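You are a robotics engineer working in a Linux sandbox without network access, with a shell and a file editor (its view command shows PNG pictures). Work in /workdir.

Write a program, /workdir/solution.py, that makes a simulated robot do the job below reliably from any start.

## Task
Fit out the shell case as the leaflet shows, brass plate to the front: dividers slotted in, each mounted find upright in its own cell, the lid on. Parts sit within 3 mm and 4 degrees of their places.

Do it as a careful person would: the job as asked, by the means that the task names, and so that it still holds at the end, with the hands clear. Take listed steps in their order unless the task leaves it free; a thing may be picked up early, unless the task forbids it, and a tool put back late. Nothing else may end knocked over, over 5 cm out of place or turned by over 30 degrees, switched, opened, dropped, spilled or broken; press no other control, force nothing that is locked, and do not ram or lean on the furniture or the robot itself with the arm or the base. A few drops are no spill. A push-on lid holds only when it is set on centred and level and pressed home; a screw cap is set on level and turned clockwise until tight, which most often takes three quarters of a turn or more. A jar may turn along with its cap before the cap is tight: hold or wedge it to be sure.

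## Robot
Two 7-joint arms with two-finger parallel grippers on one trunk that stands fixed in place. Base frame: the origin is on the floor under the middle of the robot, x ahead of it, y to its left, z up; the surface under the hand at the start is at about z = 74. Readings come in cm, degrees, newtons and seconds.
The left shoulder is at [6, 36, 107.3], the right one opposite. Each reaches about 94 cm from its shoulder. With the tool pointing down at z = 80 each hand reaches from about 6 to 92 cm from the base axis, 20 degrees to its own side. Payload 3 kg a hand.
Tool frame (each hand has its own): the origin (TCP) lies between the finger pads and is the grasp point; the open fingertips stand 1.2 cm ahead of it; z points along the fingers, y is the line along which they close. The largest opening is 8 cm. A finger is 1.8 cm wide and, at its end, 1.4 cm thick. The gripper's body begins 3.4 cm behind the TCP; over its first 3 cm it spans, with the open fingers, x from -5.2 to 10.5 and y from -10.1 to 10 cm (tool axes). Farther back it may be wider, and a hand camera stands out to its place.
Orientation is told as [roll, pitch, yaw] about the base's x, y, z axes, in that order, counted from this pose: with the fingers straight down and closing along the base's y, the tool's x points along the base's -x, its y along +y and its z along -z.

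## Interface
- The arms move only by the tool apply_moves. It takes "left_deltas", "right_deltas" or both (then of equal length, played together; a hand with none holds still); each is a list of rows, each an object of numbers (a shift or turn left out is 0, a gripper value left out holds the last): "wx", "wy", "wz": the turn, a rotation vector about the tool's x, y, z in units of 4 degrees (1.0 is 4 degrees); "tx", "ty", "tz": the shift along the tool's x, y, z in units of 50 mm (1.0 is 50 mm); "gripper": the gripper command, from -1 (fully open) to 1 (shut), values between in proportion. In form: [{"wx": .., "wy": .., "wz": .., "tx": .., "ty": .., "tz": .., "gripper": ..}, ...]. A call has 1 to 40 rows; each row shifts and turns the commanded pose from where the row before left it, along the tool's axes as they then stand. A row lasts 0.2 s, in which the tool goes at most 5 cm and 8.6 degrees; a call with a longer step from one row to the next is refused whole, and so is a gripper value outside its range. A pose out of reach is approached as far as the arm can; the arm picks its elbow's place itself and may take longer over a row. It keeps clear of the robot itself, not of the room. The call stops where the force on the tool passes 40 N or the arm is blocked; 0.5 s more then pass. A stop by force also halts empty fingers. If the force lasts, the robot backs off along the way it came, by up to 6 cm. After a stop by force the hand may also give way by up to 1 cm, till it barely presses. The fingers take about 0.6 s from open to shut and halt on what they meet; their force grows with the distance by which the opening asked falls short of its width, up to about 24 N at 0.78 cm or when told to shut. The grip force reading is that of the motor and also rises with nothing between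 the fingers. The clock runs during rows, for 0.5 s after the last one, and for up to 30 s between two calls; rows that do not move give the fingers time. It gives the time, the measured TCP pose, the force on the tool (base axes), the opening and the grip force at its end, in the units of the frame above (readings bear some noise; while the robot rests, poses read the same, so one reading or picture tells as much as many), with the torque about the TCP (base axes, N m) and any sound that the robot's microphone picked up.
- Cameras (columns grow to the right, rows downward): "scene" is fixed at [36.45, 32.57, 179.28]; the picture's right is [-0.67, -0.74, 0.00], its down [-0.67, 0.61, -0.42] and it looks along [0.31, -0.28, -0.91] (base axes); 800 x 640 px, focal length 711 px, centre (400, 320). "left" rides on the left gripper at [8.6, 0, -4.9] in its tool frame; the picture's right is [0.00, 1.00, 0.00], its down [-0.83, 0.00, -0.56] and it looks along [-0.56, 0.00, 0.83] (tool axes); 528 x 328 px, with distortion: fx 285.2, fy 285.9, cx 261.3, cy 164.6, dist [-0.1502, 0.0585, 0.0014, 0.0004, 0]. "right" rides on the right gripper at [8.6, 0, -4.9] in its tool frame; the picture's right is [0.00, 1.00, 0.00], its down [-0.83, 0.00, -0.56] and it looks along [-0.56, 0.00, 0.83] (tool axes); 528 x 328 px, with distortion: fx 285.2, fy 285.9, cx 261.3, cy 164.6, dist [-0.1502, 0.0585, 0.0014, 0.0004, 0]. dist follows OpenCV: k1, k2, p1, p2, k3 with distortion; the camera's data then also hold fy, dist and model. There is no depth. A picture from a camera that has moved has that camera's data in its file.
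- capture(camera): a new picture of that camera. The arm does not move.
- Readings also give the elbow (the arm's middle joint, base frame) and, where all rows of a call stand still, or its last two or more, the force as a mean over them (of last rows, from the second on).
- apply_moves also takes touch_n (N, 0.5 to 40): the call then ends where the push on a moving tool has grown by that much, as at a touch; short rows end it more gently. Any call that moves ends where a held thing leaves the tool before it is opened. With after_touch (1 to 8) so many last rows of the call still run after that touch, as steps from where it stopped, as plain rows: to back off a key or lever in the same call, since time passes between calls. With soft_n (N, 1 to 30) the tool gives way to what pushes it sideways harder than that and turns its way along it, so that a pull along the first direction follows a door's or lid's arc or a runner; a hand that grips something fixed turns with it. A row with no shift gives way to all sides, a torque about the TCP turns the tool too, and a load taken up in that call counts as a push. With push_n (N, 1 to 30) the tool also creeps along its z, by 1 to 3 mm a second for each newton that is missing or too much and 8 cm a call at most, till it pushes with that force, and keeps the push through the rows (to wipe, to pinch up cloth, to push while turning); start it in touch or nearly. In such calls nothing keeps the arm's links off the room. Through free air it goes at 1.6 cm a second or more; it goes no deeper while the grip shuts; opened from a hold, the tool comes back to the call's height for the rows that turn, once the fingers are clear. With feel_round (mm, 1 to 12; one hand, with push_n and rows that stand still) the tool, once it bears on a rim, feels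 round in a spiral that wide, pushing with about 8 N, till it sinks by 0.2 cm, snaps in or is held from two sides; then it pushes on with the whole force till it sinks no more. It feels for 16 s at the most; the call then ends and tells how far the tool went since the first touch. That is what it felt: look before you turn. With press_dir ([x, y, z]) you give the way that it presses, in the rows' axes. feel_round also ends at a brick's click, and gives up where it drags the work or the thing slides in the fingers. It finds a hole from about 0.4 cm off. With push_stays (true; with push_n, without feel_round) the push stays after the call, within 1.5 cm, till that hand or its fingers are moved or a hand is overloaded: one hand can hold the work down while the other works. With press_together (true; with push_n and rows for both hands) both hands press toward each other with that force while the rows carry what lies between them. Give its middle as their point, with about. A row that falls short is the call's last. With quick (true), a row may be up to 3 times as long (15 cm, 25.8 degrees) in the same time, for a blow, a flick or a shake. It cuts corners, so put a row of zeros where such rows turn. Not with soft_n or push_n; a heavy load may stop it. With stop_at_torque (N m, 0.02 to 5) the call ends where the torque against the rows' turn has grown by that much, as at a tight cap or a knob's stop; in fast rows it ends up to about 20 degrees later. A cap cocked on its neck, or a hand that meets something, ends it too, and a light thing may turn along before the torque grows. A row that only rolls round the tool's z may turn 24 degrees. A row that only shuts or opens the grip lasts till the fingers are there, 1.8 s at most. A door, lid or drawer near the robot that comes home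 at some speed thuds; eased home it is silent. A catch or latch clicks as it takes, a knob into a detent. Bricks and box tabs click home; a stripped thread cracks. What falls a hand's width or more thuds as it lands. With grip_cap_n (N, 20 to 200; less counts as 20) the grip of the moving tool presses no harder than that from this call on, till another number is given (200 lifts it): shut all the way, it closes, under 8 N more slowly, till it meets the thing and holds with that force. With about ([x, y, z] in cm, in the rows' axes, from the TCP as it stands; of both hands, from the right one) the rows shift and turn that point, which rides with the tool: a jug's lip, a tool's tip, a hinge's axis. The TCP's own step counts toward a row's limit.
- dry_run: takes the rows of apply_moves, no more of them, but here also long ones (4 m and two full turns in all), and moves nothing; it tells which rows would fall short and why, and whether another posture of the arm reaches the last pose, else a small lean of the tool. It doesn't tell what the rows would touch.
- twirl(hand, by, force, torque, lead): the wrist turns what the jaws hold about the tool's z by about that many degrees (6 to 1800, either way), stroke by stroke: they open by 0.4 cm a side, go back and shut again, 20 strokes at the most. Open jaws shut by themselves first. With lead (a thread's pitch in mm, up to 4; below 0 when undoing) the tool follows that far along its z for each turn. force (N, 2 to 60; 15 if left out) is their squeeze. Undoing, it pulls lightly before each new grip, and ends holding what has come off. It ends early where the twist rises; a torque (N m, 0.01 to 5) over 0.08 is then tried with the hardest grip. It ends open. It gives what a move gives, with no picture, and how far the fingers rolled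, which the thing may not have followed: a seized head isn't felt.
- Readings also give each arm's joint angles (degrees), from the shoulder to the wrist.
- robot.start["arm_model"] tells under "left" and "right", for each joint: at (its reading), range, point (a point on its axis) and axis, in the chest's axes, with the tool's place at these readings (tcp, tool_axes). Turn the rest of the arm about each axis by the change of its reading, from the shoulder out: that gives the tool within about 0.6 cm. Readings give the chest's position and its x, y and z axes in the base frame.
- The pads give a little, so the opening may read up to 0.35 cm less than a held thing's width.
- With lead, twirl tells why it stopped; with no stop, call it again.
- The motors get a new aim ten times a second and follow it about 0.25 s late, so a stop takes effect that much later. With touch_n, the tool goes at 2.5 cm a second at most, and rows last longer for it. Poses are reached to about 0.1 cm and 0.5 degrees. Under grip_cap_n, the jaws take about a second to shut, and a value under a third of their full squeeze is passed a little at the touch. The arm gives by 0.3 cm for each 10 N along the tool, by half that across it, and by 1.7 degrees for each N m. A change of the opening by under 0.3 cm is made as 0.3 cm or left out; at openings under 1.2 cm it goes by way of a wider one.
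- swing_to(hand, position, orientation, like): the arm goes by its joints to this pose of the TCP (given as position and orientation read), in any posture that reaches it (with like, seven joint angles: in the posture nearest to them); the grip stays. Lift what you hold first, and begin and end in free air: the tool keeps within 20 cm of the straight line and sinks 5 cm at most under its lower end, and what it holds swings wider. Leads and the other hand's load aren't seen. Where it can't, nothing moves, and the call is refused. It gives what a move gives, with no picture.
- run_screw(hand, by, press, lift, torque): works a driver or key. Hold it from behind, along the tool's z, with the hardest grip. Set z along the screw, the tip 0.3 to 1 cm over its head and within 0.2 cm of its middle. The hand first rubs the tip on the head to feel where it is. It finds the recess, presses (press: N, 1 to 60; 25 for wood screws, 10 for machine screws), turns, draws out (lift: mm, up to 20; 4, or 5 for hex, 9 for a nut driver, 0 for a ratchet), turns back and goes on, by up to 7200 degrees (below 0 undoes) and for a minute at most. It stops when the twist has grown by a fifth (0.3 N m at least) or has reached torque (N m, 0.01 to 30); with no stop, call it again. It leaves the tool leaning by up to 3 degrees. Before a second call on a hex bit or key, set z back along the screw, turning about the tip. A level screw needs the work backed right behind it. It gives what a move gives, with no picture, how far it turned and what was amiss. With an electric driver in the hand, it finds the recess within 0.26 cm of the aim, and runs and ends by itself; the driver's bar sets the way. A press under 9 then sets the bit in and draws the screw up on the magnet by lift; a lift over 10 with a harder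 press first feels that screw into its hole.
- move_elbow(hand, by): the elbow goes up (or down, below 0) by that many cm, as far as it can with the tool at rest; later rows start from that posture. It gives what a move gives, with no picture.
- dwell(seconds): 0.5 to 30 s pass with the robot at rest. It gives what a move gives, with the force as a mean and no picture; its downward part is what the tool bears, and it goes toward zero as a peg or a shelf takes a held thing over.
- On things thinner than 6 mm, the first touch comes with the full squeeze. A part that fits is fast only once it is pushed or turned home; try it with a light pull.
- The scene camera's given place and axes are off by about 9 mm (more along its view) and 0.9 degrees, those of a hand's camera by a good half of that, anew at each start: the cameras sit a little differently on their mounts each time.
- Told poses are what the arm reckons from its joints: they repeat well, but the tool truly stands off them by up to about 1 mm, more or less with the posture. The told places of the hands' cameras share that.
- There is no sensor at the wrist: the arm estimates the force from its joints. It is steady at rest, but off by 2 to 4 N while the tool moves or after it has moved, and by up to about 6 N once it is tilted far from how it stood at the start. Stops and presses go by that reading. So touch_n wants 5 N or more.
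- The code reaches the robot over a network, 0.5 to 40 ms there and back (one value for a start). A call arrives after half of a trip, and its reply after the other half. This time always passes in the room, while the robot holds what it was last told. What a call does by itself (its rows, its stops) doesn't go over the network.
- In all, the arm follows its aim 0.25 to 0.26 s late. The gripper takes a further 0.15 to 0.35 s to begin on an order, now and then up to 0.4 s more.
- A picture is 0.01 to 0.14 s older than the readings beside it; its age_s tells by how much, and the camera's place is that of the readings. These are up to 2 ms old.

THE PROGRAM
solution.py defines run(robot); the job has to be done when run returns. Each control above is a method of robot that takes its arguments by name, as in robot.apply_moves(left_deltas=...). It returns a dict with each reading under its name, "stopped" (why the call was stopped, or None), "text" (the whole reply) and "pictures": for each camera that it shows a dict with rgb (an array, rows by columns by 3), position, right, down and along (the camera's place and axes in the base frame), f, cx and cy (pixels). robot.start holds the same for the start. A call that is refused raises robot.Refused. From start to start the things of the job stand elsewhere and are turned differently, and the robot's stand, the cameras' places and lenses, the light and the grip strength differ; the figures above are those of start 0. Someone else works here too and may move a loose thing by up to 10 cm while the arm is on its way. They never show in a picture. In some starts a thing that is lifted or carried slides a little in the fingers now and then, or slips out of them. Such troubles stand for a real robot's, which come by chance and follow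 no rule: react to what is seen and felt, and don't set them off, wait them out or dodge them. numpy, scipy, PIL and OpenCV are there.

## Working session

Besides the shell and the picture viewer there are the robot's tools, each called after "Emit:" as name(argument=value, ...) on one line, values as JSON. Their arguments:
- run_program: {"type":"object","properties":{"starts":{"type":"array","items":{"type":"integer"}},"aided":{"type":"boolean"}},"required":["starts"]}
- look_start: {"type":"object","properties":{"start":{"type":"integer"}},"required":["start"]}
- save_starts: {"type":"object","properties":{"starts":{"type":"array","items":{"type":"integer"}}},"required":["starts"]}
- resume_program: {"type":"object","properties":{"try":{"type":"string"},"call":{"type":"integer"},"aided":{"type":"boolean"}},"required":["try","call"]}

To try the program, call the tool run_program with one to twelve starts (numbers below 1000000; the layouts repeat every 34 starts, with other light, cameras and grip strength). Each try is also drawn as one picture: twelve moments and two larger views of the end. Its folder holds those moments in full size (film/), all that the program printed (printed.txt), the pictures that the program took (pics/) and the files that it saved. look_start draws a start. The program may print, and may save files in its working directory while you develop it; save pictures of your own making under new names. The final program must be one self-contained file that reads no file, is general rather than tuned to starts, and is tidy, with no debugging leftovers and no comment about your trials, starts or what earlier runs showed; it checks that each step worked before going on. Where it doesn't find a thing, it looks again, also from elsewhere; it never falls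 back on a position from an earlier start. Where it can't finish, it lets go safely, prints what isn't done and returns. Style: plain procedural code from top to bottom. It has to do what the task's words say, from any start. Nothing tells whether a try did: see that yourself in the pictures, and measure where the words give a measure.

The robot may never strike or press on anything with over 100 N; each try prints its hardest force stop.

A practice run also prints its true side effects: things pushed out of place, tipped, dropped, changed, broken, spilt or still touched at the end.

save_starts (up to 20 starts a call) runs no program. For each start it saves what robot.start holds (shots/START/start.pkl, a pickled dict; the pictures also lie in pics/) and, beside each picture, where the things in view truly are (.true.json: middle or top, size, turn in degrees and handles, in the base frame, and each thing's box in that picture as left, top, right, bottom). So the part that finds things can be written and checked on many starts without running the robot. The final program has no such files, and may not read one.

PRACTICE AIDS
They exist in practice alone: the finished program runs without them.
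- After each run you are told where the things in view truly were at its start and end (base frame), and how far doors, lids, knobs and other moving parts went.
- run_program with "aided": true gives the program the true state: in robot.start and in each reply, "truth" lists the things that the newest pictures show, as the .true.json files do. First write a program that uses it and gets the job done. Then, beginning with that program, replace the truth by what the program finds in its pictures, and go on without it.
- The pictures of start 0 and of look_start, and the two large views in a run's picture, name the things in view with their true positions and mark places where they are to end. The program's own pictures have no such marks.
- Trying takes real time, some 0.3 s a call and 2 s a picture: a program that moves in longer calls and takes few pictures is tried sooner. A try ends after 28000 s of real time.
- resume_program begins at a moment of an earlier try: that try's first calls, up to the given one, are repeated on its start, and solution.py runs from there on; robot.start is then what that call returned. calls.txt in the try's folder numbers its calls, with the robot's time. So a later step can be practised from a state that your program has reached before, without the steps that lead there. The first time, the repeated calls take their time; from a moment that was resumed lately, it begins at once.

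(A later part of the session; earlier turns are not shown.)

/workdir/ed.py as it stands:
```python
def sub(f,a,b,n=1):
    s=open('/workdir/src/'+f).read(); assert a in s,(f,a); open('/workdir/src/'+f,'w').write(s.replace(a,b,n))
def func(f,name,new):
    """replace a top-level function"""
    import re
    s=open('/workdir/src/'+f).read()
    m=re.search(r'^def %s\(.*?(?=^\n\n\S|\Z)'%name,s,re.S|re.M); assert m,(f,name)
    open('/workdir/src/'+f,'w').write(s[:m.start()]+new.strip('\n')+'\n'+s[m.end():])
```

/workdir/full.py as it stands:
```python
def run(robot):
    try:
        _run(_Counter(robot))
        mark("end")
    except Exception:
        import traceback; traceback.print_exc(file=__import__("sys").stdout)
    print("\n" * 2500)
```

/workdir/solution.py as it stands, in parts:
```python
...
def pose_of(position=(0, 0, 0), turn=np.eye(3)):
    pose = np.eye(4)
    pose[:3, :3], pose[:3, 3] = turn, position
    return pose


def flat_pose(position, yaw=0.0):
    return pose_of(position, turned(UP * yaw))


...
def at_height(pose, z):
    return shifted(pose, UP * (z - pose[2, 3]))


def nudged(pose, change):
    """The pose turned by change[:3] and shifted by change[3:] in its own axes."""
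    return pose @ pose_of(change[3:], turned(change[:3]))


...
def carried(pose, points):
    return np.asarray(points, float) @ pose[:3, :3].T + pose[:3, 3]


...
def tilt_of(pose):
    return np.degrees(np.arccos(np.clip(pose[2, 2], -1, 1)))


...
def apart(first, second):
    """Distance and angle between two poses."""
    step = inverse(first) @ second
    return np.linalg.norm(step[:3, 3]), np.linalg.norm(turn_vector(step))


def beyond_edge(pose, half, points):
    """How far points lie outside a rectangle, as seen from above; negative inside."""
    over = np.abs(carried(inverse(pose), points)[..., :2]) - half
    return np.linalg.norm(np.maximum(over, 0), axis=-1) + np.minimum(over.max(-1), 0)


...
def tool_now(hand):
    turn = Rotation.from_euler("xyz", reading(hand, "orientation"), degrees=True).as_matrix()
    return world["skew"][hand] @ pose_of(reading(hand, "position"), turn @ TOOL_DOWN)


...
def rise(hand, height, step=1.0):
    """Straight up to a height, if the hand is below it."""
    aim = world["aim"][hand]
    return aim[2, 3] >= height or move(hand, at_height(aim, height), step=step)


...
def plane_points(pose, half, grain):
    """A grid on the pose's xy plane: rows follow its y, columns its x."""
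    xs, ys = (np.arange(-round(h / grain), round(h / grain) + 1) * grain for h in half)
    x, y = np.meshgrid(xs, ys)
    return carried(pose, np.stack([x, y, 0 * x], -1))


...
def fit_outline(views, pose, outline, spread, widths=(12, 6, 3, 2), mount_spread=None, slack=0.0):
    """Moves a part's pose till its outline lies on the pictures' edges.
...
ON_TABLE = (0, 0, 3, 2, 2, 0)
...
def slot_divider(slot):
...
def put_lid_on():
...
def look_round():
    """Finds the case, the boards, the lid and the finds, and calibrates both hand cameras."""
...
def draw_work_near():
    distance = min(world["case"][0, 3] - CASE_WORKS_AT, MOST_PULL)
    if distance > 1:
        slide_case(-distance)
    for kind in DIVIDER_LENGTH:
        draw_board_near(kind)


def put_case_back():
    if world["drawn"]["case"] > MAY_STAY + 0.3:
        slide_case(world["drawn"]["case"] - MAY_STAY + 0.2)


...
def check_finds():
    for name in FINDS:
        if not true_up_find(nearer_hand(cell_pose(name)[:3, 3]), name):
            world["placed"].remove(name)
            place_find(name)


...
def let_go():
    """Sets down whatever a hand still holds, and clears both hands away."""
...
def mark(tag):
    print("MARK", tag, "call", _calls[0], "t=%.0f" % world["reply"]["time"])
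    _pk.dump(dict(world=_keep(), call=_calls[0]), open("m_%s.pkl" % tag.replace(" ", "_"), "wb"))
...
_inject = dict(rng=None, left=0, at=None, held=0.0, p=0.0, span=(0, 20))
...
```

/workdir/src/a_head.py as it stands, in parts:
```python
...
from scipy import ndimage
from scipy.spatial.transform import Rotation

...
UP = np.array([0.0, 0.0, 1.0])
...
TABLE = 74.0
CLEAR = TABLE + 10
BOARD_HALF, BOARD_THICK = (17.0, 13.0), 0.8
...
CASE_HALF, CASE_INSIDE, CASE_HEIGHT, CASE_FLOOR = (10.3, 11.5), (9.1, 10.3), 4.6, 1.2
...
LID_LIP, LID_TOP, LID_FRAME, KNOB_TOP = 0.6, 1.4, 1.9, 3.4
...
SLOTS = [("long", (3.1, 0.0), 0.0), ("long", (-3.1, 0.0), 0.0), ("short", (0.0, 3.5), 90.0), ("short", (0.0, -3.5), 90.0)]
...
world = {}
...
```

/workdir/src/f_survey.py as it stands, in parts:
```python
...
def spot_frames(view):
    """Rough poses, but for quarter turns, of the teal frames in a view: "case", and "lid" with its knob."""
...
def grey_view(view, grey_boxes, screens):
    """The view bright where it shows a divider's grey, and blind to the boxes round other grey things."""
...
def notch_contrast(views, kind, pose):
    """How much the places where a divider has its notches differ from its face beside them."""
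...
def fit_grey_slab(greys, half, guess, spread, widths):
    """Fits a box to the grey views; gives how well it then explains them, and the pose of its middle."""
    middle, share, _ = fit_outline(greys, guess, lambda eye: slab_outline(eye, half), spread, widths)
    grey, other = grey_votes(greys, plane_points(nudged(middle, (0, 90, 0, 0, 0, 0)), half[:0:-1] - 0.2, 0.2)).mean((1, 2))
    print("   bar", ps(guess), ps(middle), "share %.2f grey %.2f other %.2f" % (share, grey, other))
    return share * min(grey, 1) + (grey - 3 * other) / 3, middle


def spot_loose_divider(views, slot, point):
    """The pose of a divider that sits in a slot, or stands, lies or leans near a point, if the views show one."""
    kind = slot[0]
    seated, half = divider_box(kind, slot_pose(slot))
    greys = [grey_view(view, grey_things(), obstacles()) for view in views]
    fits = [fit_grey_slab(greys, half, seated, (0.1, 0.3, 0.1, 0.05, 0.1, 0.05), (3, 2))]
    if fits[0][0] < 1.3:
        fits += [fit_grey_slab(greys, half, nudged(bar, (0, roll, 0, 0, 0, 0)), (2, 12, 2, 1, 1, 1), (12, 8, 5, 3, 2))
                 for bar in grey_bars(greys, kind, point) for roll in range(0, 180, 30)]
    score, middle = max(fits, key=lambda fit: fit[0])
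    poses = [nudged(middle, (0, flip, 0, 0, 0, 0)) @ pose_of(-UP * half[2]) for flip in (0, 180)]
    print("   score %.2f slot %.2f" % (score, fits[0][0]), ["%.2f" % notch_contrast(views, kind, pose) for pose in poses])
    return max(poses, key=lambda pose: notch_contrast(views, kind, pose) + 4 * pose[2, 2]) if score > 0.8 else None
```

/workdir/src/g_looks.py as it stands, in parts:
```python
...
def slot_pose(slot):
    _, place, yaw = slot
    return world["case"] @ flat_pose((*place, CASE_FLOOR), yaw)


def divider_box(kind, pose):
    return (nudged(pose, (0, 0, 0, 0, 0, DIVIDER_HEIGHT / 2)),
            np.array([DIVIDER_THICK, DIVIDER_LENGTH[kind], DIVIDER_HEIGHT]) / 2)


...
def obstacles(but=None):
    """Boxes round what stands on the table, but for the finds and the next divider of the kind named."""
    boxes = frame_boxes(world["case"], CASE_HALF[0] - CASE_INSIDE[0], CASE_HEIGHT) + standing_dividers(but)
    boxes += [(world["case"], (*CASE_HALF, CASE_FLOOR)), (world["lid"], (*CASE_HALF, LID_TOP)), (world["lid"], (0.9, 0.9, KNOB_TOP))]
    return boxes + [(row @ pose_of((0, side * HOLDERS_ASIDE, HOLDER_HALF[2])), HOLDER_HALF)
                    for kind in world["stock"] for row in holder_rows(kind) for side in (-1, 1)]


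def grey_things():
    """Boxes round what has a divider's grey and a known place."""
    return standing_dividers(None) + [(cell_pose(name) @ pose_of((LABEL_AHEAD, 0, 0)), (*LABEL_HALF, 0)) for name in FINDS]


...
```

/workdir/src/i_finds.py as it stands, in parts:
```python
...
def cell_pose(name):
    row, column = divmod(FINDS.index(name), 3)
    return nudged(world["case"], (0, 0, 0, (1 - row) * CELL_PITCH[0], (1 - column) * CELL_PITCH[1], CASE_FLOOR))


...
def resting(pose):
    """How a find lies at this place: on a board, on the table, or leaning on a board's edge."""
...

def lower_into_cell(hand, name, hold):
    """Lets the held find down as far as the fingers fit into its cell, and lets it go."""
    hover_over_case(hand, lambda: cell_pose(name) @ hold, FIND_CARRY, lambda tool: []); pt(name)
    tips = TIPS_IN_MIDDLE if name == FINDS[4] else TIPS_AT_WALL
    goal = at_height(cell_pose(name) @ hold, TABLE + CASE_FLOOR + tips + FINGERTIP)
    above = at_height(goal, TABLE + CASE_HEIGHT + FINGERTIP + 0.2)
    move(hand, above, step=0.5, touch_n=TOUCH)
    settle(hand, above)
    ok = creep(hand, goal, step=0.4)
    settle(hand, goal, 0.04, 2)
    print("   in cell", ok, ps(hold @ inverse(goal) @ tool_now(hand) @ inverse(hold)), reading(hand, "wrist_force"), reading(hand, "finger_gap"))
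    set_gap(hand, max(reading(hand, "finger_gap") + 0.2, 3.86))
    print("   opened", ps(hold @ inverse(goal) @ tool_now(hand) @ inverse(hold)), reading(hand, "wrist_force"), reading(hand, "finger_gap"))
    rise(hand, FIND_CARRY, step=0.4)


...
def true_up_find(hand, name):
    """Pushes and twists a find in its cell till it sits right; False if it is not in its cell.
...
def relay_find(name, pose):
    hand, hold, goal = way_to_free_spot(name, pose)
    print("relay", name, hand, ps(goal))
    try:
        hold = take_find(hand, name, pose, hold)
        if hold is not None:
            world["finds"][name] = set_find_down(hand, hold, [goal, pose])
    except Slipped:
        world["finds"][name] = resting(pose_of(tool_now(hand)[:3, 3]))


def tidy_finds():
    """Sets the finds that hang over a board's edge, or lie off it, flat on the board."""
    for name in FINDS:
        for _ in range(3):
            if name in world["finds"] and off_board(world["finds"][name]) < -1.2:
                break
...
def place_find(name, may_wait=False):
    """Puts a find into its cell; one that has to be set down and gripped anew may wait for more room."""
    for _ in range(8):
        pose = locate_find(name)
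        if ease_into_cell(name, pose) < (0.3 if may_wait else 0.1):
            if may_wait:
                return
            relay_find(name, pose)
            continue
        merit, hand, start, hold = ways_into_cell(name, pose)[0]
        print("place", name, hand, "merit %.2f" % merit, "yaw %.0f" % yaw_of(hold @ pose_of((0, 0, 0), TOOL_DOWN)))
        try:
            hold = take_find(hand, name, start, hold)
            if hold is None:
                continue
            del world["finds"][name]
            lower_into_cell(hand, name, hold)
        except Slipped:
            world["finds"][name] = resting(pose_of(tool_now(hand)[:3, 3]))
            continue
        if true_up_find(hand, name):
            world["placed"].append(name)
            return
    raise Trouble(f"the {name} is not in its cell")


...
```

```bash
cd /workdir && python3 - <<'E'
from ed import *
func('f_survey.py','spot_loose_divider','''
def spot_loose_divider(views, slot, point):
    """The pose of a divider that sits in a slot, or stands, lies or leans near a point, if the views show one."""
    kind = slot[0]
    seated, half = divider_box(kind, slot_pose(slot))
    greys = [grey_view(view, grey_things(), obstacles()) for view in views]
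    fits = [fit_grey_slab(greys, half, nudged(bar, (0, roll, 0, 0, 0, 0)), (2, 12, 2, 1, 1, 1), (12, 8, 5, 3, 2))
            for bar in grey_bars(greys, kind, point) for roll in range(0, 180, 30)]
    score, seated = fit_grey_slab(greys, half, seated, (0.1, 0.3, 0.1, 0.05, 0.1, 0.05), (3, 2))
    print("   slot %.2f" % score, "best %.2f" % max([fit[0] for fit in fits], default=0))
    if score > 1:
        fits = [fit for fit in fits if apart(fit[1], seated)[0] < 3] + [(score + 0.2, seated)]
    score, middle = max(fits, key=lambda fit: fit[0], default=(0, seated))
    poses = [nudged(middle, (0, flip, 0, 0, 0, 0)) @ pose_of(-UP * half[2]) for flip in (0, 180)]
    print("   score %.2f" % score, ["%.2f" % notch_contrast(views, kind, pose) for pose in poses])
    return max(poses, key=lambda pose: notch_contrast(views, kind, pose) + 4 * pose[2, 2]) if score > 0.8 else None
''')
func('g_looks.py','lid_in','''
def lid_resting(pose):
    """How the lid lies at this place, on whatever of the case and the boards is under it."""
    local = plane_points(np.eye(4), CASE_HALF, 0.5).reshape(-1, 3)
    points = carried(pose, local)
    supports = [(world["case"], CASE_HALF, CASE_HEIGHT - LID_LIP / 2)] + [(board, BOARD_HALF, BOARD_THICK) for board in world["boards"].values()]
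    heights = np.max([(beyond_edge(support, half, points) < 0) * top for support, half, top in supports], 0)
    *slope, height = linprog((0, 0, 1), -(local + UP), -heights, bounds=(None, None)).x
    return nudged(at_height(pose, TABLE + height), (*np.degrees(np.arctan((slope[1], -slope[0]))), 0, 0, 0, 0))


def lid_in(view, otherwise=None):
    """The lid's pose, if the view shows it well."""
    rough = spot_frames(view).get("lid")
    if rough is None:
        return otherwise
    fits = []
    for turn in (0, 90):
        for guess in (rough @ flat_pose(UP * BOARD_THICK, turn), lid_resting(rough @ flat_pose((0, 0, 0), turn))):
            free = 0.1 * tilt_of(guess)
            guess = fit_outline([view], guess, lid_outline, np.add(ON_TABLE, (free, free, 0, 0, 0, free / 5)), (20, 12, 6))[0]
            fits.append(fit_outline([view], guess, lid_outline, (0.7 + free, 0.7 + free, 1, 1, 1, 0.3), (6, 3, 2)))
    pose, share, doubt = max(fits, key=lambda fit: fit[1])
    return pose if share > 0.55 and doubt[3:].max() < 0.15 else otherwise
''')
sub('a_head.py','from scipy.spatial','from scipy.optimize import linprog\nfrom scipy.spatial')
sub('i_finds.py','''        except Slipped:
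            world["finds"][name] = resting(pose_of(tool_now(hand)[:3, 3]))
            continue
        if true_up_find(hand, name):
            world["placed"].append(name)
            return
''','''        except Slipped:
            rise(hand, CLEAR)
        left_at = resting(pose_of(tool_now(hand)[:3, 3]))
        if apart(left_at, cell_pose(name))[0] < 6 and true_up_find(hand, name):
            world["finds"].pop(name, None)
            world["placed"].append(name)
            return
        world["finds"][name] = left_at
''')
sub('i_finds.py','''            del world["finds"][name]
            lower_into_cell''','''            lower_into_cell''')
sub('i_finds.py','''            world["finds"].pop(name, None)
''','''            del world["finds"][name]
''')
sub('i_finds.py','''        if not true_up_find(nearer''','''        if not true_up_find(nearer''')
E
cat > e24.py <<'E'
def do_job():
    global grid_outline
    look_round(); tidy_finds(); mark("looked")
    draw_work_near(); mark("drawn")
    _inject.update(rng=np.random.default_rng(int(abs(world["case"][0, 3]) * 1e4) % 10000), p=1.0, span=(7, 19))
    try:
        for slot in SLOTS:
            _inject["left"] = 1
            slot_divider(slot)
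    except Trouble as t:
        print("Stopped:", t); let_go(); grid_outline = case_outline
    mark("slotted")
    put_case_back()
    _inject.update(left=1, span=(16, 30))
    put_lid_on(); mark("shut")
def put_work_back(): pass
E
./mk.sh e24.py full.py; grep -n "def run" solution.py; tail -20 solution.py | head -8
```

```text
2044:def run(robot):
2158:def run(robot):
    draw_work_near(); mark("drawn")
    _inject.update(rng=np.random.default_rng(int(abs(world["case"][0, 3]) * 1e4) % 10000), p=1.0, span=(7, 19))
    try:
        for slot in SLOTS:
            _inject["left"] = 1
            slot_divider(slot)
    except Trouble as t:
        print("Stopped:", t); let_go(); grid_outline = case_outlineTraceback (most recent call last):
  File "<stdin>", line 65, in <module>
  File "/workdir/ed.py", line 2, in sub
    s=open('/workdir/src/'+f).read(); assert a in s,(f,a); open('/workdir/src/'+f,'w').write(s.replace(a,b,n))
                                             ^^^^^^
AssertionError: ('i_finds.py', '        if not true_up_find(nearer')
```

Emit:
run_program(starts=[40,41,42,43,44,45,46,47,48,49], aided=true)

```text
start 40: the program ran to its end; ended at 1125 s after 713 calls; force stops 1, the hardest at 40 N; side effects: none; picture: runs/044_start40/film.png
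truly, at the start (base frame, cm): long divider middle [81.2, 34.8, 76.1], turned -91.0 degrees; short divider middle [82.6, -23.5, 76.1], turned -90.0 degrees; long divider middle [86.0, 34.7, 76.1], turned -91.0 degrees; short divider middle [87.4, -23.5, 76.1], turned -90.0 degrees; mounted pink scallop middle [68.3, -31.3, 75.8], turned -90.0 degrees; mounted green sea glass middle [61.1, -18.4, 75.6], turned -39.0 degrees; mounted white sand dollar middle [77.4, -23.5, 75.7], turned -67.0 degrees; mounted brown cockle middle [56.3, -36.2, 75.9], turned -136.0 degrees; mounted orange starfish middle [75.5, -14.0, 75.8], turned -38.0 degrees; mounted purple scallop middle [57.2, -25.2, 75.8], turned -91.0 degrees; mounted blue sea glass middle [75.8, -31.3, 75.6], turned -67.0 degrees; mounted beige whelk middle [68.3, -15.7, 76.1], turned -44.0 degrees; mounted yellow cockle middle [68.3, -23.5, 75.9], turned -113.0 degrees; glazed case lid middle [66.2, 35.1, 76.5], turned -91.0 degrees; case lid board middle [71.4, 35.0, 74.8], turned -91.0 degrees; shell case middle [73.8, 4.5, 76.3], turned -90.0 degrees
truly, at the end (base frame, cm): long divider middle [73.2, 4.5, 76.5], turned -90.0 degrees; short divider middle [70.2, 8.0, 76.5], turned 0.0 degrees; long divider middle [67.1, 4.5, 76.5], turned -90.0 degrees; short divider middle [70.2, 1.1, 76.5], turned 0.0 degrees; mounted pink scallop middle [60.7, -30.6, 75.8], turned -92.0 degrees; mounted green sea glass middle [54.0, -17.4, 75.6], turned -41.0 degrees; mounted white sand dollar middle [67.6, -23.1, 75.7], turned -68.0 degrees; mounted brown cockle middle [51.5, -12.1, 75.9], turned -138.0 degrees; mounted orange starfish middle [68.0, -13.6, 75.8], turned -40.0 degrees; mounted purple scallop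 middle [49.8, -24.1, 75.8], turned -93.0 degrees; mounted blue sea glass middle [67.3, -30.9, 75.6], turned -66.0 degrees; mounted beige whelk middle [61.3, -15.1, 76.1], turned -46.0 degrees; mounted yellow cockle middle [60.9, -22.9, 75.9], turned -115.0 degrees; glazed case lid middle [70.2, 4.5, 79.7], turned -90.0 degrees; mounted shell board middle [65.5, -23.0, 74.8], turned -92.0 degrees; case lid board middle [70.3, 35.0, 74.8], turned -92.0 degrees

start 41: the program ran to its end; ended at 824 s after 567 calls; force stops 0; side effects: none; picture: runs/044_start41/film.png
truly, at the start (base frame, cm): long divider middle [81.0, 34.0, 76.1], turned -90.0 degrees; short divider middle [81.0, -23.9, 76.1], turned -94.0 degrees; long divider middle [85.8, 34.0, 76.1], turned -90.0 degrees; short divider middle [85.7, -24.2, 76.1], turned -94.0 degrees; mounted pink scallop middle [66.2, -30.8, 75.8], turned -94.0 degrees; mounted green sea glass middle [59.1, -11.1, 75.6], turned 178.0 degrees; mounted white sand dollar middle [74.2, -23.5, 75.7], turned -94.0 degrees; mounted brown cockle middle [56.3, -33.6, 75.9], turned -173.0 degrees; mounted orange starfish middle [74.6, -15.7, 75.8], turned -117.0 degrees; mounted purple scallop middle [56.6, -22.7, 75.8], turned 98.0 degrees; mounted blue sea glass middle [76.0, -32.1, 75.6], turned -124.0 degrees; mounted beige whelk middle [68.1, -11.6, 76.1], turned -95.0 degrees; mounted yellow cockle middle [66.7, -23.0, 75.9], turned -117.0 degrees; glazed case lid middle [66.6, 30.8, 76.5], turned -86.0 degrees; mounted shell board middle [71.2, -23.3, 74.8], turned -94.0 degrees; shell case middle [73.8, 4.5, 76.3], turned -90.0 degrees
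truly, at the end (base frame, cm): long divider middle [73.1, 4.7, 76.5], turned -90.0 degrees; short divider middle [70.0, 8.1, 76.5], turned -180.0 degrees; long divider middle [66.9, 4.6, 76.5], turned -90.0 degrees; short divider middle [70.0, 1.1, 76.5], turned -180.0 degrees; mounted pink scallop middle [65.1, -30.8, 75.8], turned -93.0 degrees; mounted green sea glass middle [58.0, -11.1, 75.6], turned 178.0 degrees; mounted white sand dollar middle [73.0, -23.4, 75.7], turned -96.0 degrees; mounted brown cockle middle [55.2, -33.5, 75.9], turned -170.0 degrees; mounted orange starfish middle [73.5, -15.7, 75.8], turned -117.0 degrees; mounted purple scallop middle [55.5, -22.6, 75.8], turned 99.0 degrees; mounted blue sea glass middle [75.0, -32.1, 75.6], turned -123.0 degrees; mounted beige whelk middle [67.0, -11.6, 76.1], turned -95.0 degrees; mounted yellow cockle middle [65.6, -22.9, 75.9], turned -114.0 degrees; glazed case lid middle [69.9, 4.7, 79.7], turned -90.0 degrees; case lid board middle [70.4, 33.9, 74.8], turned -90.0 degrees; mounted shell board middle [70.1, -23.3, 74.8], turned -94.0 degrees

start 42: the program ran to its end; ended at 1074 s after 722 calls; force stops 0; side effects: none; picture: runs/044_start42/film.png
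truly, at the start (base frame, cm): long divider middle [81.6, 33.3, 76.1], turned -93.0 degrees; short divider middle [82.6, -23.5, 76.1], turned -90.0 degrees; long divider middle [86.4, 33.1, 76.1], turned -93.0 degrees; short divider middle [87.4, -23.5, 76.1], turned -90.0 degrees; mounted pink scallop middle [66.2, -29.5, 75.8], turned 179.0 degrees; mounted green sea glass middle [56.5, -6.7, 74.8], turned 119.0 degrees; mounted white sand dollar middle [75.8, -23.5, 75.7], turned -90.0 degrees; mounted brown cockle middle [55.9, -31.3, 75.9], turned -1.0 degrees; mounted orange starfish middle [75.6, -11.7, 75.8], turned -130.0 degrees; mounted purple scallop middle [56.8, -24.7, 75.8], turned 6.0 degrees; mounted blue sea glass middle [75.8, -31.3, 75.6], turned -67.0 degrees; mounted beige whelk middle [65.1, -12.1, 76.1], turned 154.0 degrees; mounted yellow cockle middle [68.3, -23.5, 75.9], turned -113.0 degrees; glazed case lid middle [66.6, 34.1, 76.5], turned -93.0 degrees; case lid board middle [71.8, 33.8, 74.8], turned -93.0 degrees; shell case middle [73.8, 4.5, 76.3], turned -90.0 degrees
truly, at the end (base frame, cm): long divider middle [73.1, 4.7, 76.5], turned -90.0 degrees; short divider middle [70.0, 8.2, 76.5], turned -180.0 degrees; long divider middle [66.9, 4.6, 76.5], turned -89.0 degrees; short divider middle [70.1, 1.2, 76.5], turned 0.0 degrees; mounted pink scallop middle [62.9, -29.6, 75.8], turned -180.0 degrees; mounted green sea glass middle [54.8, -13.3, 75.6], turned 105.0 degrees; mounted white sand dollar middle [72.4, -23.5, 75.7], turned -90.0 degrees; mounted brown cockle middle [57.2, -19.7, 75.9], turned -1.0 degrees; mounted orange starfish middle [72.1, -11.7, 75.8], turned -130.0 degrees; mounted purple scallop middle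 [53.3, -24.8, 75.8], turned 7.0 degrees; mounted blue sea glass middle [72.4, -31.3, 75.6], turned -67.0 degrees; mounted beige whelk middle [61.2, -12.5, 76.1], turned 151.0 degrees; mounted yellow cockle middle [64.9, -23.5, 75.9], turned -113.0 degrees; glazed case lid middle [70.0, 4.7, 79.7], turned -90.0 degrees; case lid board middle [70.1, 33.9, 74.8], turned -93.0 degrees; mounted shell board middle [69.4, -23.5, 74.8], turned -90.0 degrees

start 43: the program ran to its end; ended at 1198 s after 843 calls; force stops 0; side effects: none; picture: runs/044_start43/film.png
truly, at the start (base frame, cm): long divider middle [81.7, 27.1, 76.1], turned -93.0 degrees; short divider middle [82.6, -28.5, 76.1], turned -90.0 degrees; long divider middle [86.5, 26.8, 76.1], turned -93.0 degrees; short divider middle [87.4, -28.5, 76.1], turned -90.0 degrees; mounted pink scallop middle [64.9, -37.3, 75.8], turned 24.0 degrees; mounted green sea glass middle [54.6, -21.9, 75.3], turned -104.0 degrees; mounted white sand dollar middle [75.8, -28.5, 75.7], turned -90.0 degrees; mounted brown cockle middle [58.5, -35.3, 75.9], turned -80.0 degrees; mounted orange starfish middle [75.1, -18.7, 75.8], turned -54.0 degrees; mounted purple scallop middle [60.8, -28.5, 75.8], turned -44.0 degrees; mounted blue sea glass middle [74.9, -37.8, 75.6], turned -169.0 degrees; mounted beige whelk middle [66.7, -20.6, 76.1], turned -6.0 degrees; mounted yellow cockle middle [68.3, -28.5, 75.9], turned -113.0 degrees; glazed case lid middle [65.3, 27.9, 76.5], turned 178.0 degrees; shell case middle [73.8, -0.5, 76.3], turned -90.0 degrees; case lid board middle [71.9, 27.6, 74.8], turned -93.0 degrees
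truly, at the end (base frame, cm): long divider middle [73.4, -0.4, 76.5], turned -90.0 degrees; short divider middle [70.2, 3.1, 76.5], turned 180.0 degrees; long divider middle [67.2, -0.4, 76.5], turned -90.0 degrees; short divider middle [70.2, -3.9, 76.5], turned -180.0 degrees; mounted pink scallop middle [62.0, -37.3, 75.8], turned 24.0 degrees; mounted green sea glass middle [55.6, -21.8, 75.6], turned -105.0 degrees; mounted white sand dollar middle [72.9, -28.5, 75.7], turned -90.0 degrees; mounted brown cockle middle [55.6, -35.3, 75.9], turned -80.0 degrees; mounted orange starfish middle [72.2, -18.7, 75.8], turned -54.0 degrees; mounted purple scallop middle [57.9, -28.4, 75.8], turned -44.0 degrees; mounted blue sea glass middle [72.0, -37.8, 75.6], turned -169.0 degrees; mounted beige whelk middle [63.8, -20.6, 76.1], turned -6.0 degrees; mounted yellow cockle middle [65.4, -28.5, 75.9], turned -113.0 degrees; glazed case lid middle [70.3, -0.3, 79.7], turned 90.0 degrees; case lid board middle [69.5, 27.7, 74.8], turned -93.0 degrees; mounted shell board middle [69.8, -28.5, 74.8], turned -90.0 degrees

start 44: the program ran to its end; ended at 799 s after 536 calls; force stops 2, the hardest at 40 N; side effects: case lid on the floor; picture: runs/044_start44/film.png
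truly, at the start (base frame, cm): long divider middle [81.2, 30.3, 76.1], turned -91.0 degrees; short divider middle [82.6, -28.5, 76.1], turned -90.0 degrees; long divider middle [86.0, 30.2, 76.1], turned -91.0 degrees; short divider middle [87.4, -28.5, 76.1], turned -90.0 degrees; mounted pink scallop middle [68.3, -36.3, 75.8], turned -90.0 degrees; mounted green sea glass middle [57.7, -19.5, 75.6], turned 29.0 degrees; mounted white sand dollar middle [75.8, -28.5, 75.7], turned -90.0 degrees; mounted brown cockle middle [55.1, -40.7, 75.7], turned 54.0 degrees; mounted orange starfish middle [75.8, -20.7, 75.8], turned -113.0 degrees; mounted purple scallop middle [56.7, -26.4, 75.8], turned 44.0 degrees; mounted blue sea glass middle [75.8, -36.3, 75.6], turned -67.0 degrees; mounted beige whelk middle [68.3, -20.7, 76.1], turned -44.0 degrees; mounted yellow cockle middle [64.5, -29.2, 75.9], turned -138.0 degrees; glazed case lid middle [66.2, 30.5, 76.5], turned -91.0 degrees; mounted shell board middle [72.8, -28.5, 74.8], turned -90.0 degrees; shell case middle [73.8, -0.5, 76.3], turned -90.0 degrees
truly, at the end (base frame, cm): long divider middle [74.0, -1.3, 78.3], turned -92.0 degrees; short divider middle [79.6, -28.5, 76.1], turned -90.0 degrees; long divider middle [84.4, 30.2, 76.1], turned -91.0 degrees; short divider middle [84.4, -28.5, 76.1], turned -90.0 degrees; mounted pink scallop middle [65.3, -36.3, 75.8], turned -90.0 degrees; mounted green sea glass middle [54.7, -19.5, 75.6], turned 29.0 degrees; mounted white sand dollar middle [72.8, -28.5, 75.7], turned -90.0 degrees; mounted brown cockle middle [60.0, -18.1, 75.9], turned 52.0 degrees; mounted orange starfish middle [72.8, -20.7, 75.8], turned -113.0 degrees; mounted purple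 scallop middle [53.7, -26.4, 75.8], turned 44.0 degrees; mounted blue sea glass middle [72.8, -36.3, 75.6], turned -67.0 degrees; mounted beige whelk middle [65.3, -20.7, 76.1], turned -44.0 degrees; mounted yellow cockle middle [61.5, -29.2, 75.9], turned -138.0 degrees; glazed case lid middle [10.8, 19.6, 6.3], turned -19.0 degrees; case lid board middle [69.8, 30.4, 74.8], turned -91.0 degrees; mounted shell board middle [69.8, -28.5, 74.8], turned -90.0 degrees

start 45: the program ran to its end; ended at 1025 s after 664 calls; force stops 1, the hardest at 84 N; side effects: none; picture: runs/044_start45/film.png
truly, at the start (base frame, cm): long divider middle [81.5, 28.2, 76.1], turned -87.0 degrees; short divider middle [82.6, -28.5, 76.1], turned -90.0 degrees; long divider middle [86.3, 28.5, 76.1], turned -87.0 degrees; short divider middle [87.4, -28.5, 76.1], turned -90.0 degrees; mounted pink scallop middle [68.3, -36.3, 75.8], turned -90.0 degrees; mounted green sea glass middle [54.9, -20.4, 75.4], turned -163.0 degrees; mounted white sand dollar middle [77.9, -31.0, 75.7], turned -128.0 degrees; mounted brown cockle middle [55.0, -42.6, 75.5], turned -33.0 degrees; mounted orange starfish middle [78.7, -15.7, 75.8], turned -160.0 degrees; mounted purple scallop middle [60.5, -34.4, 75.8], turned 112.0 degrees; mounted blue sea glass middle [77.2, -37.9, 75.6], turned -58.0 degrees; mounted beige whelk middle [68.3, -20.7, 76.1], turned -44.0 degrees; mounted yellow cockle middle [68.3, -28.5, 75.9], turned -113.0 degrees; glazed case lid middle [66.5, 25.3, 76.5], turned 168.0 degrees; shell case middle [73.8, -0.5, 76.3], turned -90.0 degrees; case lid board middle [71.8, 27.7, 74.8], turned -87.0 degrees
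truly, at the end (base frame, cm): long divider middle [72.9, -0.4, 76.5], turned 91.0 degrees; short divider middle [69.8, 3.1, 76.5], turned -179.0 degrees; long divider middle [66.7, -0.5, 76.5], turned -89.0 degrees; short divider middle [69.8, -4.0, 76.5], turned 0.0 degrees; mounted pink scallop middle [65.4, -36.3, 75.8], turned -90.0 degrees; mounted green sea glass middle [55.3, -20.5, 75.6], turned -163.0 degrees; mounted white sand dollar middle [75.0, -31.0, 75.7], turned -128.0 degrees; mounted brown cockle middle [59.8, -17.9, 75.9], turned -62.0 degrees; mounted orange starfish middle [73.5, -16.3, 75.8], turned -162.0 degrees; mounted purple scallop middle [57.6, -34.4, 75.8], turned 112.0 degrees; mounted blue sea glass middle [74.3, -37.9, 75.6], turned -57.0 degrees; mounted beige whelk middle [65.3, -20.5, 76.1], turned -45.0 degrees; mounted yellow cockle middle [65.3, -28.5, 75.9], turned -113.0 degrees; glazed case lid middle [69.7, -0.4, 79.7], turned 91.0 degrees; mounted shell board middle [69.8, -28.5, 74.8], turned -90.0 degrees; case lid board middle [70.3, 27.7, 74.8], turned -87.0 degrees

start 46: the program ran to its end; ended at 899 s after 566 calls; force stops 1, the hardest at 40 N; side effects: none; picture: runs/044_start46/film.png
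truly, at the start (base frame, cm): long divider middle [86.1, 34.6, 76.1], turned -92.0 degrees; short divider middle [87.6, -23.5, 76.1], turned -90.0 degrees; long divider middle [90.9, 34.4, 76.1], turned -92.0 degrees; short divider middle [92.4, -23.5, 76.1], turned -90.0 degrees; mounted pink scallop middle [73.3, -31.3, 75.8], turned -90.0 degrees; mounted green sea glass middle [63.2, -16.4, 75.6], turned 96.0 degrees; mounted white sand dollar middle [82.1, -21.4, 75.7], turned -54.0 degrees; mounted brown cockle middle [63.9, -37.6, 75.6], turned -87.0 degrees; mounted orange starfish middle [82.2, -13.2, 75.8], turned -140.0 degrees; mounted purple scallop middle [61.4, -26.5, 75.8], turned 0.0 degrees; mounted blue sea glass middle [80.8, -31.3, 75.6], turned -67.0 degrees; mounted beige whelk middle [75.4, -12.4, 76.1], turned -79.0 degrees; mounted yellow cockle middle [69.2, -21.6, 75.9], turned -4.0 degrees; glazed case lid middle [71.1, 35.2, 76.5], turned -92.0 degrees; shell case middle [78.8, 4.5, 76.3], turned -90.0 degrees
truly, at the end (base frame, cm): long divider middle [78.0, 4.5, 76.5], turned -90.0 degrees; short divider middle [74.9, 8.0, 76.5], turned 0.0 degrees; long divider middle [71.8, 4.5, 76.5], turned 90.0 degrees; short divider middle [84.8, -23.4, 76.1], turned -91.0 degrees; mounted pink scallop middle [65.4, -31.0, 75.8], turned -91.0 degrees; mounted green sea glass middle [55.5, -15.9, 75.6], turned 95.0 degrees; mounted white sand dollar middle [74.2, -21.2, 75.7], turned -56.0 degrees; mounted brown cockle middle [59.8, -12.7, 75.9], turned -88.0 degrees; mounted orange starfish middle [74.4, -13.0, 75.8], turned -140.0 degrees; mounted purple scallop middle [55.5, -26.1, 75.8], turned -1.0 degrees; mounted blue sea glass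 middle [72.9, -31.1, 75.6], turned -68.0 degrees; mounted beige whelk middle [67.8, -12.1, 76.1], turned -81.0 degrees; mounted yellow cockle middle [61.4, -21.2, 75.9], turned -6.0 degrees; glazed case lid middle [74.2, 6.5, 80.3], turned -90.0 degrees; case lid board middle [69.7, 35.3, 74.8], turned -92.0 degrees; mounted shell board middle [70.2, -23.3, 74.8], turned -91.0 degrees

start 47: the program ran to its end; ended at 847 s after 529 calls; force stops 0; side effects: none; picture: runs/044_start47/film.png
truly, at the start (base frame, cm): long divider middle [80.0, 31.0, 76.1], turned -92.0 degrees; short divider middle [82.6, -23.5, 76.1], turned -90.0 degrees; long divider middle [84.8, 30.9, 76.1], turned -92.0 degrees; short divider middle [87.4, -23.5, 76.1], turned -90.0 degrees; mounted pink scallop middle [68.3, -31.3, 75.8], turned -90.0 degrees; mounted green sea glass middle [55.2, -15.1, 75.5], turned 166.0 degrees; mounted white sand dollar middle [77.8, -21.8, 75.7], turned 149.0 degrees; mounted brown cockle middle [54.8, -35.9, 75.6], turned -2.0 degrees; mounted orange starfish middle [78.3, -11.7, 75.8], turned -134.0 degrees; mounted purple scallop middle [60.8, -23.5, 75.8], turned -44.0 degrees; mounted blue sea glass middle [75.7, -28.6, 75.6], turned -42.0 degrees; mounted beige whelk middle [64.3, -13.8, 76.1], turned 35.0 degrees; mounted yellow cockle middle [69.1, -20.7, 75.9], turned 21.0 degrees; glazed case lid middle [65.0, 31.5, 76.5], turned -92.0 degrees; case lid board middle [70.2, 31.3, 74.8], turned -92.0 degrees; shell case middle [73.8, 4.5, 76.3], turned -90.0 degrees
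truly, at the end (base frame, cm): long divider middle [73.2, 4.7, 76.5], turned -90.0 degrees; short divider middle [70.1, 1.2, 76.5], turned -180.0 degrees; long divider middle [67.0, 4.7, 76.5], turned -90.0 degrees; short divider middle [70.1, 8.2, 76.5], turned -180.0 degrees; mounted pink scallop middle [64.8, -31.2, 75.8], turned -90.0 degrees; mounted green sea glass middle [54.8, -16.2, 75.6], turned 167.0 degrees; mounted white sand dollar middle [74.4, -22.0, 75.7], turned 149.0 degrees; mounted brown cockle middle [54.9, -33.8, 75.9], turned -2.0 degrees; mounted orange starfish middle [74.8, -11.7, 75.8], turned -135.0 degrees; mounted purple scallop middle [57.3, -23.4, 75.8], turned -44.0 degrees; mounted blue sea glass middle [72.2, -28.6, 75.6], turned -42.0 degrees; mounted beige whelk middle [60.8, -13.7, 76.1], turned 35.0 degrees; mounted yellow cockle middle [65.6, -20.7, 75.9], turned 21.0 degrees; glazed case lid middle [70.2, 4.7, 79.7], turned -90.0 degrees; case lid board middle [70.2, 31.3, 74.8], turned -92.0 degrees; mounted shell board middle [69.2, -23.5, 74.8], turned -90.0 degrees

start 48: the program ran to its end; ended at 1183 s after 720 calls; force stops 0; side effects: none; picture: runs/044_start48/film.png
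truly, at the start (base frame, cm): long divider middle [81.4, 29.7, 76.1], turned -86.0 degrees; short divider middle [82.6, -28.5, 76.1], turned -90.0 degrees; long divider middle [86.1, 30.1, 76.1], turned -86.0 degrees; short divider middle [87.4, -28.5, 76.1], turned -90.0 degrees; mounted pink scallop middle [66.7, -36.9, 75.8], turned 48.0 degrees; mounted green sea glass middle [61.9, -22.1, 75.6], turned -173.0 degrees; mounted white sand dollar middle [76.4, -27.0, 75.7], turned -180.0 degrees; mounted brown cockle middle [56.0, -38.4, 75.9], turned 80.0 degrees; mounted orange starfish middle [75.8, -20.7, 75.8], turned -113.0 degrees; mounted purple scallop middle [55.2, -23.9, 75.7], turned 33.0 degrees; mounted blue sea glass middle [75.8, -36.3, 75.6], turned -67.0 degrees; mounted beige whelk middle [68.3, -20.7, 76.1], turned -44.0 degrees; mounted yellow cockle middle [68.3, -28.5, 75.9], turned -113.0 degrees; glazed case lid middle [64.9, 28.1, 76.5], turned -92.0 degrees; mounted shell board middle [72.8, -28.5, 74.8], turned -90.0 degrees; shell case middle [73.8, -0.5, 76.3], turned -90.0 degrees
truly, at the end (base frame, cm): long divider middle [72.5, 0.1, 76.5], turned -94.0 degrees; short divider middle [69.7, 3.8, 76.5], turned 176.0 degrees; long divider middle [66.3, 0.6, 76.5], turned -94.0 degrees; short divider middle [69.1, -3.1, 76.5], turned -4.0 degrees; mounted pink scallop middle [63.8, -36.9, 75.8], turned 48.0 degrees; mounted green sea glass middle [59.1, -22.1, 75.6], turned -173.0 degrees; mounted white sand dollar middle [73.5, -27.0, 75.7], turned -180.0 degrees; mounted brown cockle middle [55.4, -17.9, 75.9], turned 79.0 degrees; mounted orange starfish middle [73.0, -20.7, 75.8], turned -113.0 degrees; mounted purple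 scallop middle [55.4, -27.9, 75.8], turned 30.0 degrees; mounted blue sea glass middle [72.9, -36.3, 75.6], turned -67.0 degrees; mounted beige whelk middle [65.5, -20.7, 76.1], turned -44.0 degrees; mounted yellow cockle middle [65.4, -28.5, 75.9], turned -113.0 degrees; glazed case lid middle [69.3, 0.3, 79.7], turned -94.0 degrees; case lid board middle [65.3, 31.2, 74.8], turned -79.0 degrees; mounted shell board middle [70.0, -28.5, 74.8], turned -90.0 degrees

start 49: the program ran to its end; ended at 1004 s after 685 calls; force stops 0; side effects: none; picture: runs/044_start49/film.png
truly, at the start (base frame, cm): long divider middle [81.7, 44.7, 76.1], turned -89.0 degrees; short divider middle [82.6, -13.5, 76.1], turned -90.0 degrees; long divider middle [86.5, 44.8, 76.1], turned -89.0 degrees; short divider middle [87.4, -13.5, 76.1], turned -90.0 degrees; mounted pink scallop middle [64.0, -22.7, 75.8], turned -159.0 degrees; mounted green sea glass middle [57.3, -4.5, 75.6], turned 175.0 degrees; mounted white sand dollar middle [76.6, -14.5, 75.7], turned 1.0 degrees; mounted brown cockle middle [56.7, -19.8, 75.9], turned 94.0 degrees; mounted orange starfish middle [75.8, -5.7, 75.8], turned -113.0 degrees; mounted purple scallop middle [60.8, -13.5, 75.8], turned -44.0 degrees; mounted blue sea glass middle [71.2, -22.7, 75.6], turned 106.0 degrees; mounted beige whelk middle [68.3, -5.7, 76.1], turned -44.0 degrees; mounted yellow cockle middle [68.3, -13.5, 75.9], turned -113.0 degrees; glazed case lid middle [66.7, 44.6, 76.5], turned -89.0 degrees; shell case middle [73.8, 14.5, 76.3], turned -90.0 degrees; mounted shell board middle [72.8, -13.5, 74.8], turned -90.0 degrees
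truly, at the end (base frame, cm): long divider middle [73.4, 14.7, 76.5], turned -90.0 degrees; short divider middle [70.3, 18.2, 76.5], turned 180.0 degrees; long divider middle [67.2, 14.7, 76.5], turned 90.0 degrees; short divider middle [70.3, 11.2, 76.5], turned -1.0 degrees; mounted pink scallop middle [58.9, -22.8, 75.8], turned -158.0 degrees; mounted green sea glass middle [52.0, -4.7, 75.6], turned 175.0 degrees; mounted white sand dollar middle [71.2, -14.5, 75.7], turned 1.0 degrees; mounted brown cockle middle [51.5, -20.0, 75.9], turned 94.0 degrees; mounted orange starfish middle [70.5, -5.7, 75.8], turned -113.0 degrees; mounted purple scallop middle [55.5, -13.6, 75.8], turned -44.0 degrees; mounted blue sea glass middle [66.0, -22.8, 75.6], turned 106.0 degrees; mounted beige whelk middle [63.0, -5.8, 76.1], turned -44.0 degrees; mounted yellow cockle middle [63.0, -13.6, 75.9], turned -112.0 degrees; glazed case lid middle [70.0, 14.6, 80.0], turned -90.0 degrees; case lid board middle [70.1, 44.6, 74.8], turned -89.0 degrees; mounted shell board middle [67.6, -13.6, 74.8], turned -89.0 degrees
```

```bash
cd /workdir && cat > lg.sh <<'E'
#!/bin/bash
# usage: lg.sh RUNDIR FROMPATTERN [excluded regex]
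grep -v '^$' runs/$1/printed.txt | awk -v pat="$2" '$0~pat{p=1} p' | grep -v "^   bar\|step\|check_case\|hover\|^MARK slip${3:+\\|$3}" | sed 's/np.float64//g; s/; the commanded pose is now.*//; s/stopped in row [0-9]* ([a-z]* hand): the force on the tool/STOP/; s/F \[/[/' | cut -c1-${W:-170}
E
chmod +x lg.sh; ./lg.sh 044_start44 "MARK drawn" "  T long divider .8"
```

```text
MARK drawn call 99 t=193
divider ('long', (3.1, 0.0), 0.0) left merit 0.27 [79.67 30.19 74.80 | y 179.04 t 0.00 0.00] 2.2 180
   gripped left t=221 [79.72 33.18 76.97 | y -90.84 t -0.20 0.30] [-0.6, 0.6, -1.0] gap 0.36 36.6  
EVENT injected left [70.93 22.29 82.62 | y -90.74 t 0.10 -0.00] gap 0.0
EVENT slip 1 view 27 [70.93 22.29 82.62] long divider [76.1, 26.2, 76.1] y-1 t0; glazed case lid [64.6, 30.5, 76.5] y-1 t0
   slot -0.77 best 1.44
   score 1.44 ['3.72', '0.22']
FALLEN 28 [76.04 26.29 76.17 | y -0.66 t 0.15 4.97]
      T long divider [76.1, 26.2, 76.1] -1.0 0
   ways [0.14, 0.1, 0.08] tilt 5
   at fallen 0.09 left t=262 [76.14 29.31 77.63 | y -90.34 t 0.50 0.10] [-0.9, -0.5, -0.4] gap 1.98 0.0  
   gripped left t=264 [76.15 29.31 77.63 | y -90.34 t 0.50 0.10] [-0.8, -0.8, 0.0] gap 0.33 36.0  
   on wall [-0.04 0.08 0.11 | y 0.03 t 0.40 -0.10] True
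   held 32 [0.06 0.05 0.00 | y -0.01 t 0.00 0.00] 0.65 [0.   0.   0.15 0.02 0.01 0.  ]
   slot 1.56 best 1.81
   score 1.81 ['0.12', '0.15']
FALLEN 34 [68.14 0.53 76.50 | y -0.30 t -0.41 6.62]
      T long divider [68.2, -0.5, 76.5] 0.0 0
   ways [0.27, 0.27, 0.21, 0.21, 0.2, 0.2] tilt 7
   at fallen 0.03 left t=351 [68.13 3.60 77.38 | y -90.24 t -0.90 -0.20] [0.3, -0.2, -1.4] gap 2.13 0.1  
   gripped left t=353 [68.13 3.60 77.39 | y -90.24 t -0.90 -0.20] [0.4, -0.1, -1.4] gap 0.36 36.1  
   on wall [-0.04 0.10 0.02 | y -0.04 t 0.00 0.00] True
   held 38 [0.06 0.00 0.00 | y 0.10 t 0.00 0.00] 0.42 [0.   0.   0.18 0.03 0.5  0.  ]
      T long divider [68.1, -1.5, 78.3] 0.0 10
   on wall [-0.04 0.09 0.81 | y -0.02 t 0.10 -0.00] True
   held 42 [0.54 -0.00 0.00 | y -0.00 t 0.00 0.00] 0.42 [0.   0.   0.15 0.02 0.5  0.  ]
      T long divider [68.7, -1.5, 78.3] 0.0 10
   on wall [-0.03 0.01 -0.66 | y 0.18 t -0.50 -0.00] False
   held 46 [0.35 -0.01 0.00 | y -0.09 t 0.00 0.00] 0.4 [0.   0.   0.16 0.02 0.5  0.  ]
      T long divider [69.0, -1.5, 78.3] 0.0 10
   on wall [-0.01 0.05 -0.81 | y 0.00 t -0.00 -0.00] False
   held 50 [0.18 0.00 0.00 | y 0.08 t 0.00 0.00] 0.35 [0.   0.   0.19 0.03 0.5  0.  ]
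      T long divider [69.2, -1.5, 78.3] 0.0 10
EVENT call 366 t=527 left [56.45 2.50 79.85 | y -90.04 t 0.20 0.10] gap 0.36 STOP passed its limit at 40 N (the readings are from after the stop)
   on wall [-0.02 0.11 -0.32 | y -0.03 t 0.20 -0.10] True
   held 54 [0.00 0.00 0.00 | y -0.00 t 0.00 0.00] 0.0 [0.   0.   0.5  0.15 0.5  0.  ]
EVENT call 368 t=528 left [56.44 2.52 79.87 | y -90.04 t 0.20 0.20] gap 0.36 STOP passed its limit at 40 N (the readings are from after the stop)
      T long divider [69.2, -1.5, 78.3] 0.0 10
Stopped: a long divider does not go into its slots
MARK slotted call 399 t=569
   shoved right t=585 [58.74 -0.41 77.36 | y 0.04 t -0.20 -0.10] [-5.0, 0.8, 1.4] gap 6.96 0.2  
case slid [70.00 -0.46 74.00 | y -0.09 t 0.00 0.00] {'case': (3.7621892592231347), 'left': (1.571336227334541), 'right': (3.0123652870859985)}
lid at [-5.46 30.94 -3.20 | y -0.86 t 0.08 -0.08]
      T glazed case lid [64.6, 30.5, 76.5] -1.0 0
   gripped left t=609 [64.73 30.50 77.61 | y 46.86 t 0.22 -0.21] [-2.1, 1.2, 3.4] gap 1.74 36.2  
EVENT injected left [67.08 16.99 83.89 | y 47.16 t 0.08 -0.21] gap 0.0
EVENT slip 2 view 61 [67.08 16.99 83.89] glazed case lid [65.8, 22.9, 76.5] y0 t0; long divider [74.0, -1.2, 78.3] y-2 t10
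lid at [-4.26 23.34 -3.22 | y 0.08 t -0.16 -0.09]
      T glazed case lid [65.8, 22.9, 76.5] 0.0 0
   gripped left t=634 [65.83 22.89 77.63 | y 48.16 t -0.15 0.13] [-1.0, 0.4, -0.6] gap 1.74 35.7  
   held 64 [0.04 0.03 0.03 | y -0.08 t 0.12 -0.12] 0.97 [0.24 0.23 0.12 0.01 0.03 0.01]
      T glazed case lid [69.9, -0.4, 82.9] 0.0 0
   held 65 [0.04 0.00 0.69 | y -0.34 t 0.22 0.38] 0.69 [0.84 0.72 0.33 0.06 0.3  0.1 ]
      T glazed case lid [70.0, -0.5, 81.8] 2.0 8
   held 67 [0.30 0.01 0.56 | y 1.30 t -0.04 -0.29] 0.96 [0.91 0.92 0.32 0.06 0.3  0.12]
      T glazed case lid [69.8, -0.6, 82.3] 3.0 7
   held 68 [0.15 -0.00 0.45 | y -0.11 t -0.01 -0.04] 1.0 [0.99 1.   0.35 0.1  0.3  0.29]
      T glazed case lid [69.9, -0.6, 81.8] 3.0 8
   held 70 [0.01 0.00 -0.00 | y 0.08 t 0.01 -0.00] 1.0 [0.99 1.   0.35 0.1  0.3  0.29]
      T glazed case lid [69.2, -0.7, 82.3] 2.0 8
   held 71 [0.01 -0.00 -0.00 | y -0.21 t -0.02 -0.00] 1.0 [0.99 1.   0.35 0.1  0.3  0.28]
      T glazed case lid [69.3, -0.8, 82.0] 2.0 8
   lid down False [-7.96 11.92 7.19 | y -14.00 t -3.05 -3.86] left t=720 [61.41 11.57 86.22 | y 33.21 t -3.30 -3.72] [-19.1, 18.8, 2.8] gap 1.71 35.9  
   held 73 [-0.01 -0.00 0.00 | y 0.11 t 0.01 0.00] 1.0 [0.99 1.   0.35 0.1  0.3  0.28]
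      T glazed case lid [61.4, 11.4, 84.5] -12.0 9
   held 74 [-0.00 0.00 0.00 | y -0.00 t -0.00 0.00] 1.0 [0.99 1.   0.35 0.1  0.3  0.28]
      T glazed case lid [61.4, 11.4, 84.5] -12.0 9
   lid down False [-8.05 11.93 7.19 | y -13.86 t -3.04 -3.86] left t=736 [61.41 11.57 86.22 | y 33.21 t -3.30 -3.72] [-19.2, 18.7, 2.9] gap 1.71 36.1  
   held 75 [-0.00 -0.00 0.00 | y 0.02 t 0.00 0.00] 1.0 [0.99 1.   0.35 0.1  0.3  0.28]
      T glazed case lid [61.4, 11.4, 84.5] -12.0 9
   held 76 [-0.00 0.00 0.00 | y -0.00 t -0.00 -0.00] 1.0 [0.99 1.   0.35 0.1  0.3  0.28]
      T glazed case lid [61.4, 11.4, 84.5] -12.0 9
   lid down False [-8.05 11.94 7.19 | y -13.84 t -3.03 -3.86] left t=752 [61.41 11.57 86.22 | y 33.21 t -3.30 -3.72] [-19.3, 18.6, 3.1] gap 1.71 36.1  
EVENT call 503 t=755 left [61.36 11.68 87.26 | y 33.64 t -1.94 -2.49] gap 4.02  ['thud', 'heard: thud']
Stopped: the lid is nowhere to be seen. Not fitted: a long divider, a long divider, a short divider, a short divider, the pink scallop, the green sea glass, the white san
MARK end call 536 t=799
```

```bash
cd /workdir && grep -n "^ *4[5-9][0-9]\b\|^ *50[0-3]\b" runs/044_start44/calls.txt | cut -c1-150 | head -60; ls runs/044_start44/film; python3 dv.py runs/044_start44 1 3 65 66 68 69 71 72 
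```

```text
450:450 660.1 s capture
451:451 661.5 s apply_moves
452:452 661.5 s capture
453:453 662.7 s apply_moves
454:454 666.1 s apply_moves
455:455 669.7 s apply_moves
456:456 669.7 s capture
457:457 673.0 s apply_moves
458:458 679.3 s apply_moves
459:459 679.3 s capture
460:460 680.6 s apply_moves
461:461 680.6 s capture
462:462 681.9 s apply_moves
463:463 685.2 s apply_moves
464:464 688.8 s apply_moves
465:465 688.9 s capture
466:466 697.4 s apply_moves
467:467 706.0 s apply_moves
468:468 714.1 s apply_moves
469:469 714.8 s apply_moves
470:470 715.5 s apply_moves
471:471 716.3 s apply_moves
472:472 717.0 s apply_moves
473:473 717.9 s apply_moves
474:474 718.9 s apply_moves
475:475 719.6 s apply_moves
476:476 720.3 s apply_moves
477:477 721.1 s apply_moves
478:478 721.1 s capture
479:479 721.9 s apply_moves
480:480 721.9 s capture
481:481 730.5 s apply_moves
482:482 731.3 s apply_moves
483:483 732.0 s apply_moves
484:484 732.7 s apply_moves
485:485 733.5 s apply_moves
486:486 734.4 s apply_moves
487:487 735.1 s apply_moves
488:488 735.9 s apply_moves
489:489 736.6 s apply_moves
490:490 737.3 s apply_moves
491:491 737.4 s capture
492:492 738.1 s apply_moves
493:493 738.2 s capture
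494:494 746.8 s apply_moves
495:495 747.5 s apply_moves
496:496 748.3 s apply_moves
497:497 749.0 s apply_moves
498:498 749.7 s apply_moves
499:499 750.7 s apply_moves
500:500 751.4 s apply_moves
501:501 752.1 s apply_moves
502:502 753.7 s apply_moves
503:503 754.6 s apply_moves
00_0s.png
01_38s.png
02_76s.png
03_112s.png
04_147s.png
05_213s.png
06_262s.png
07_359s.png
08_443s.png
09_609s.png
10_689s.png
11_799s.png
```

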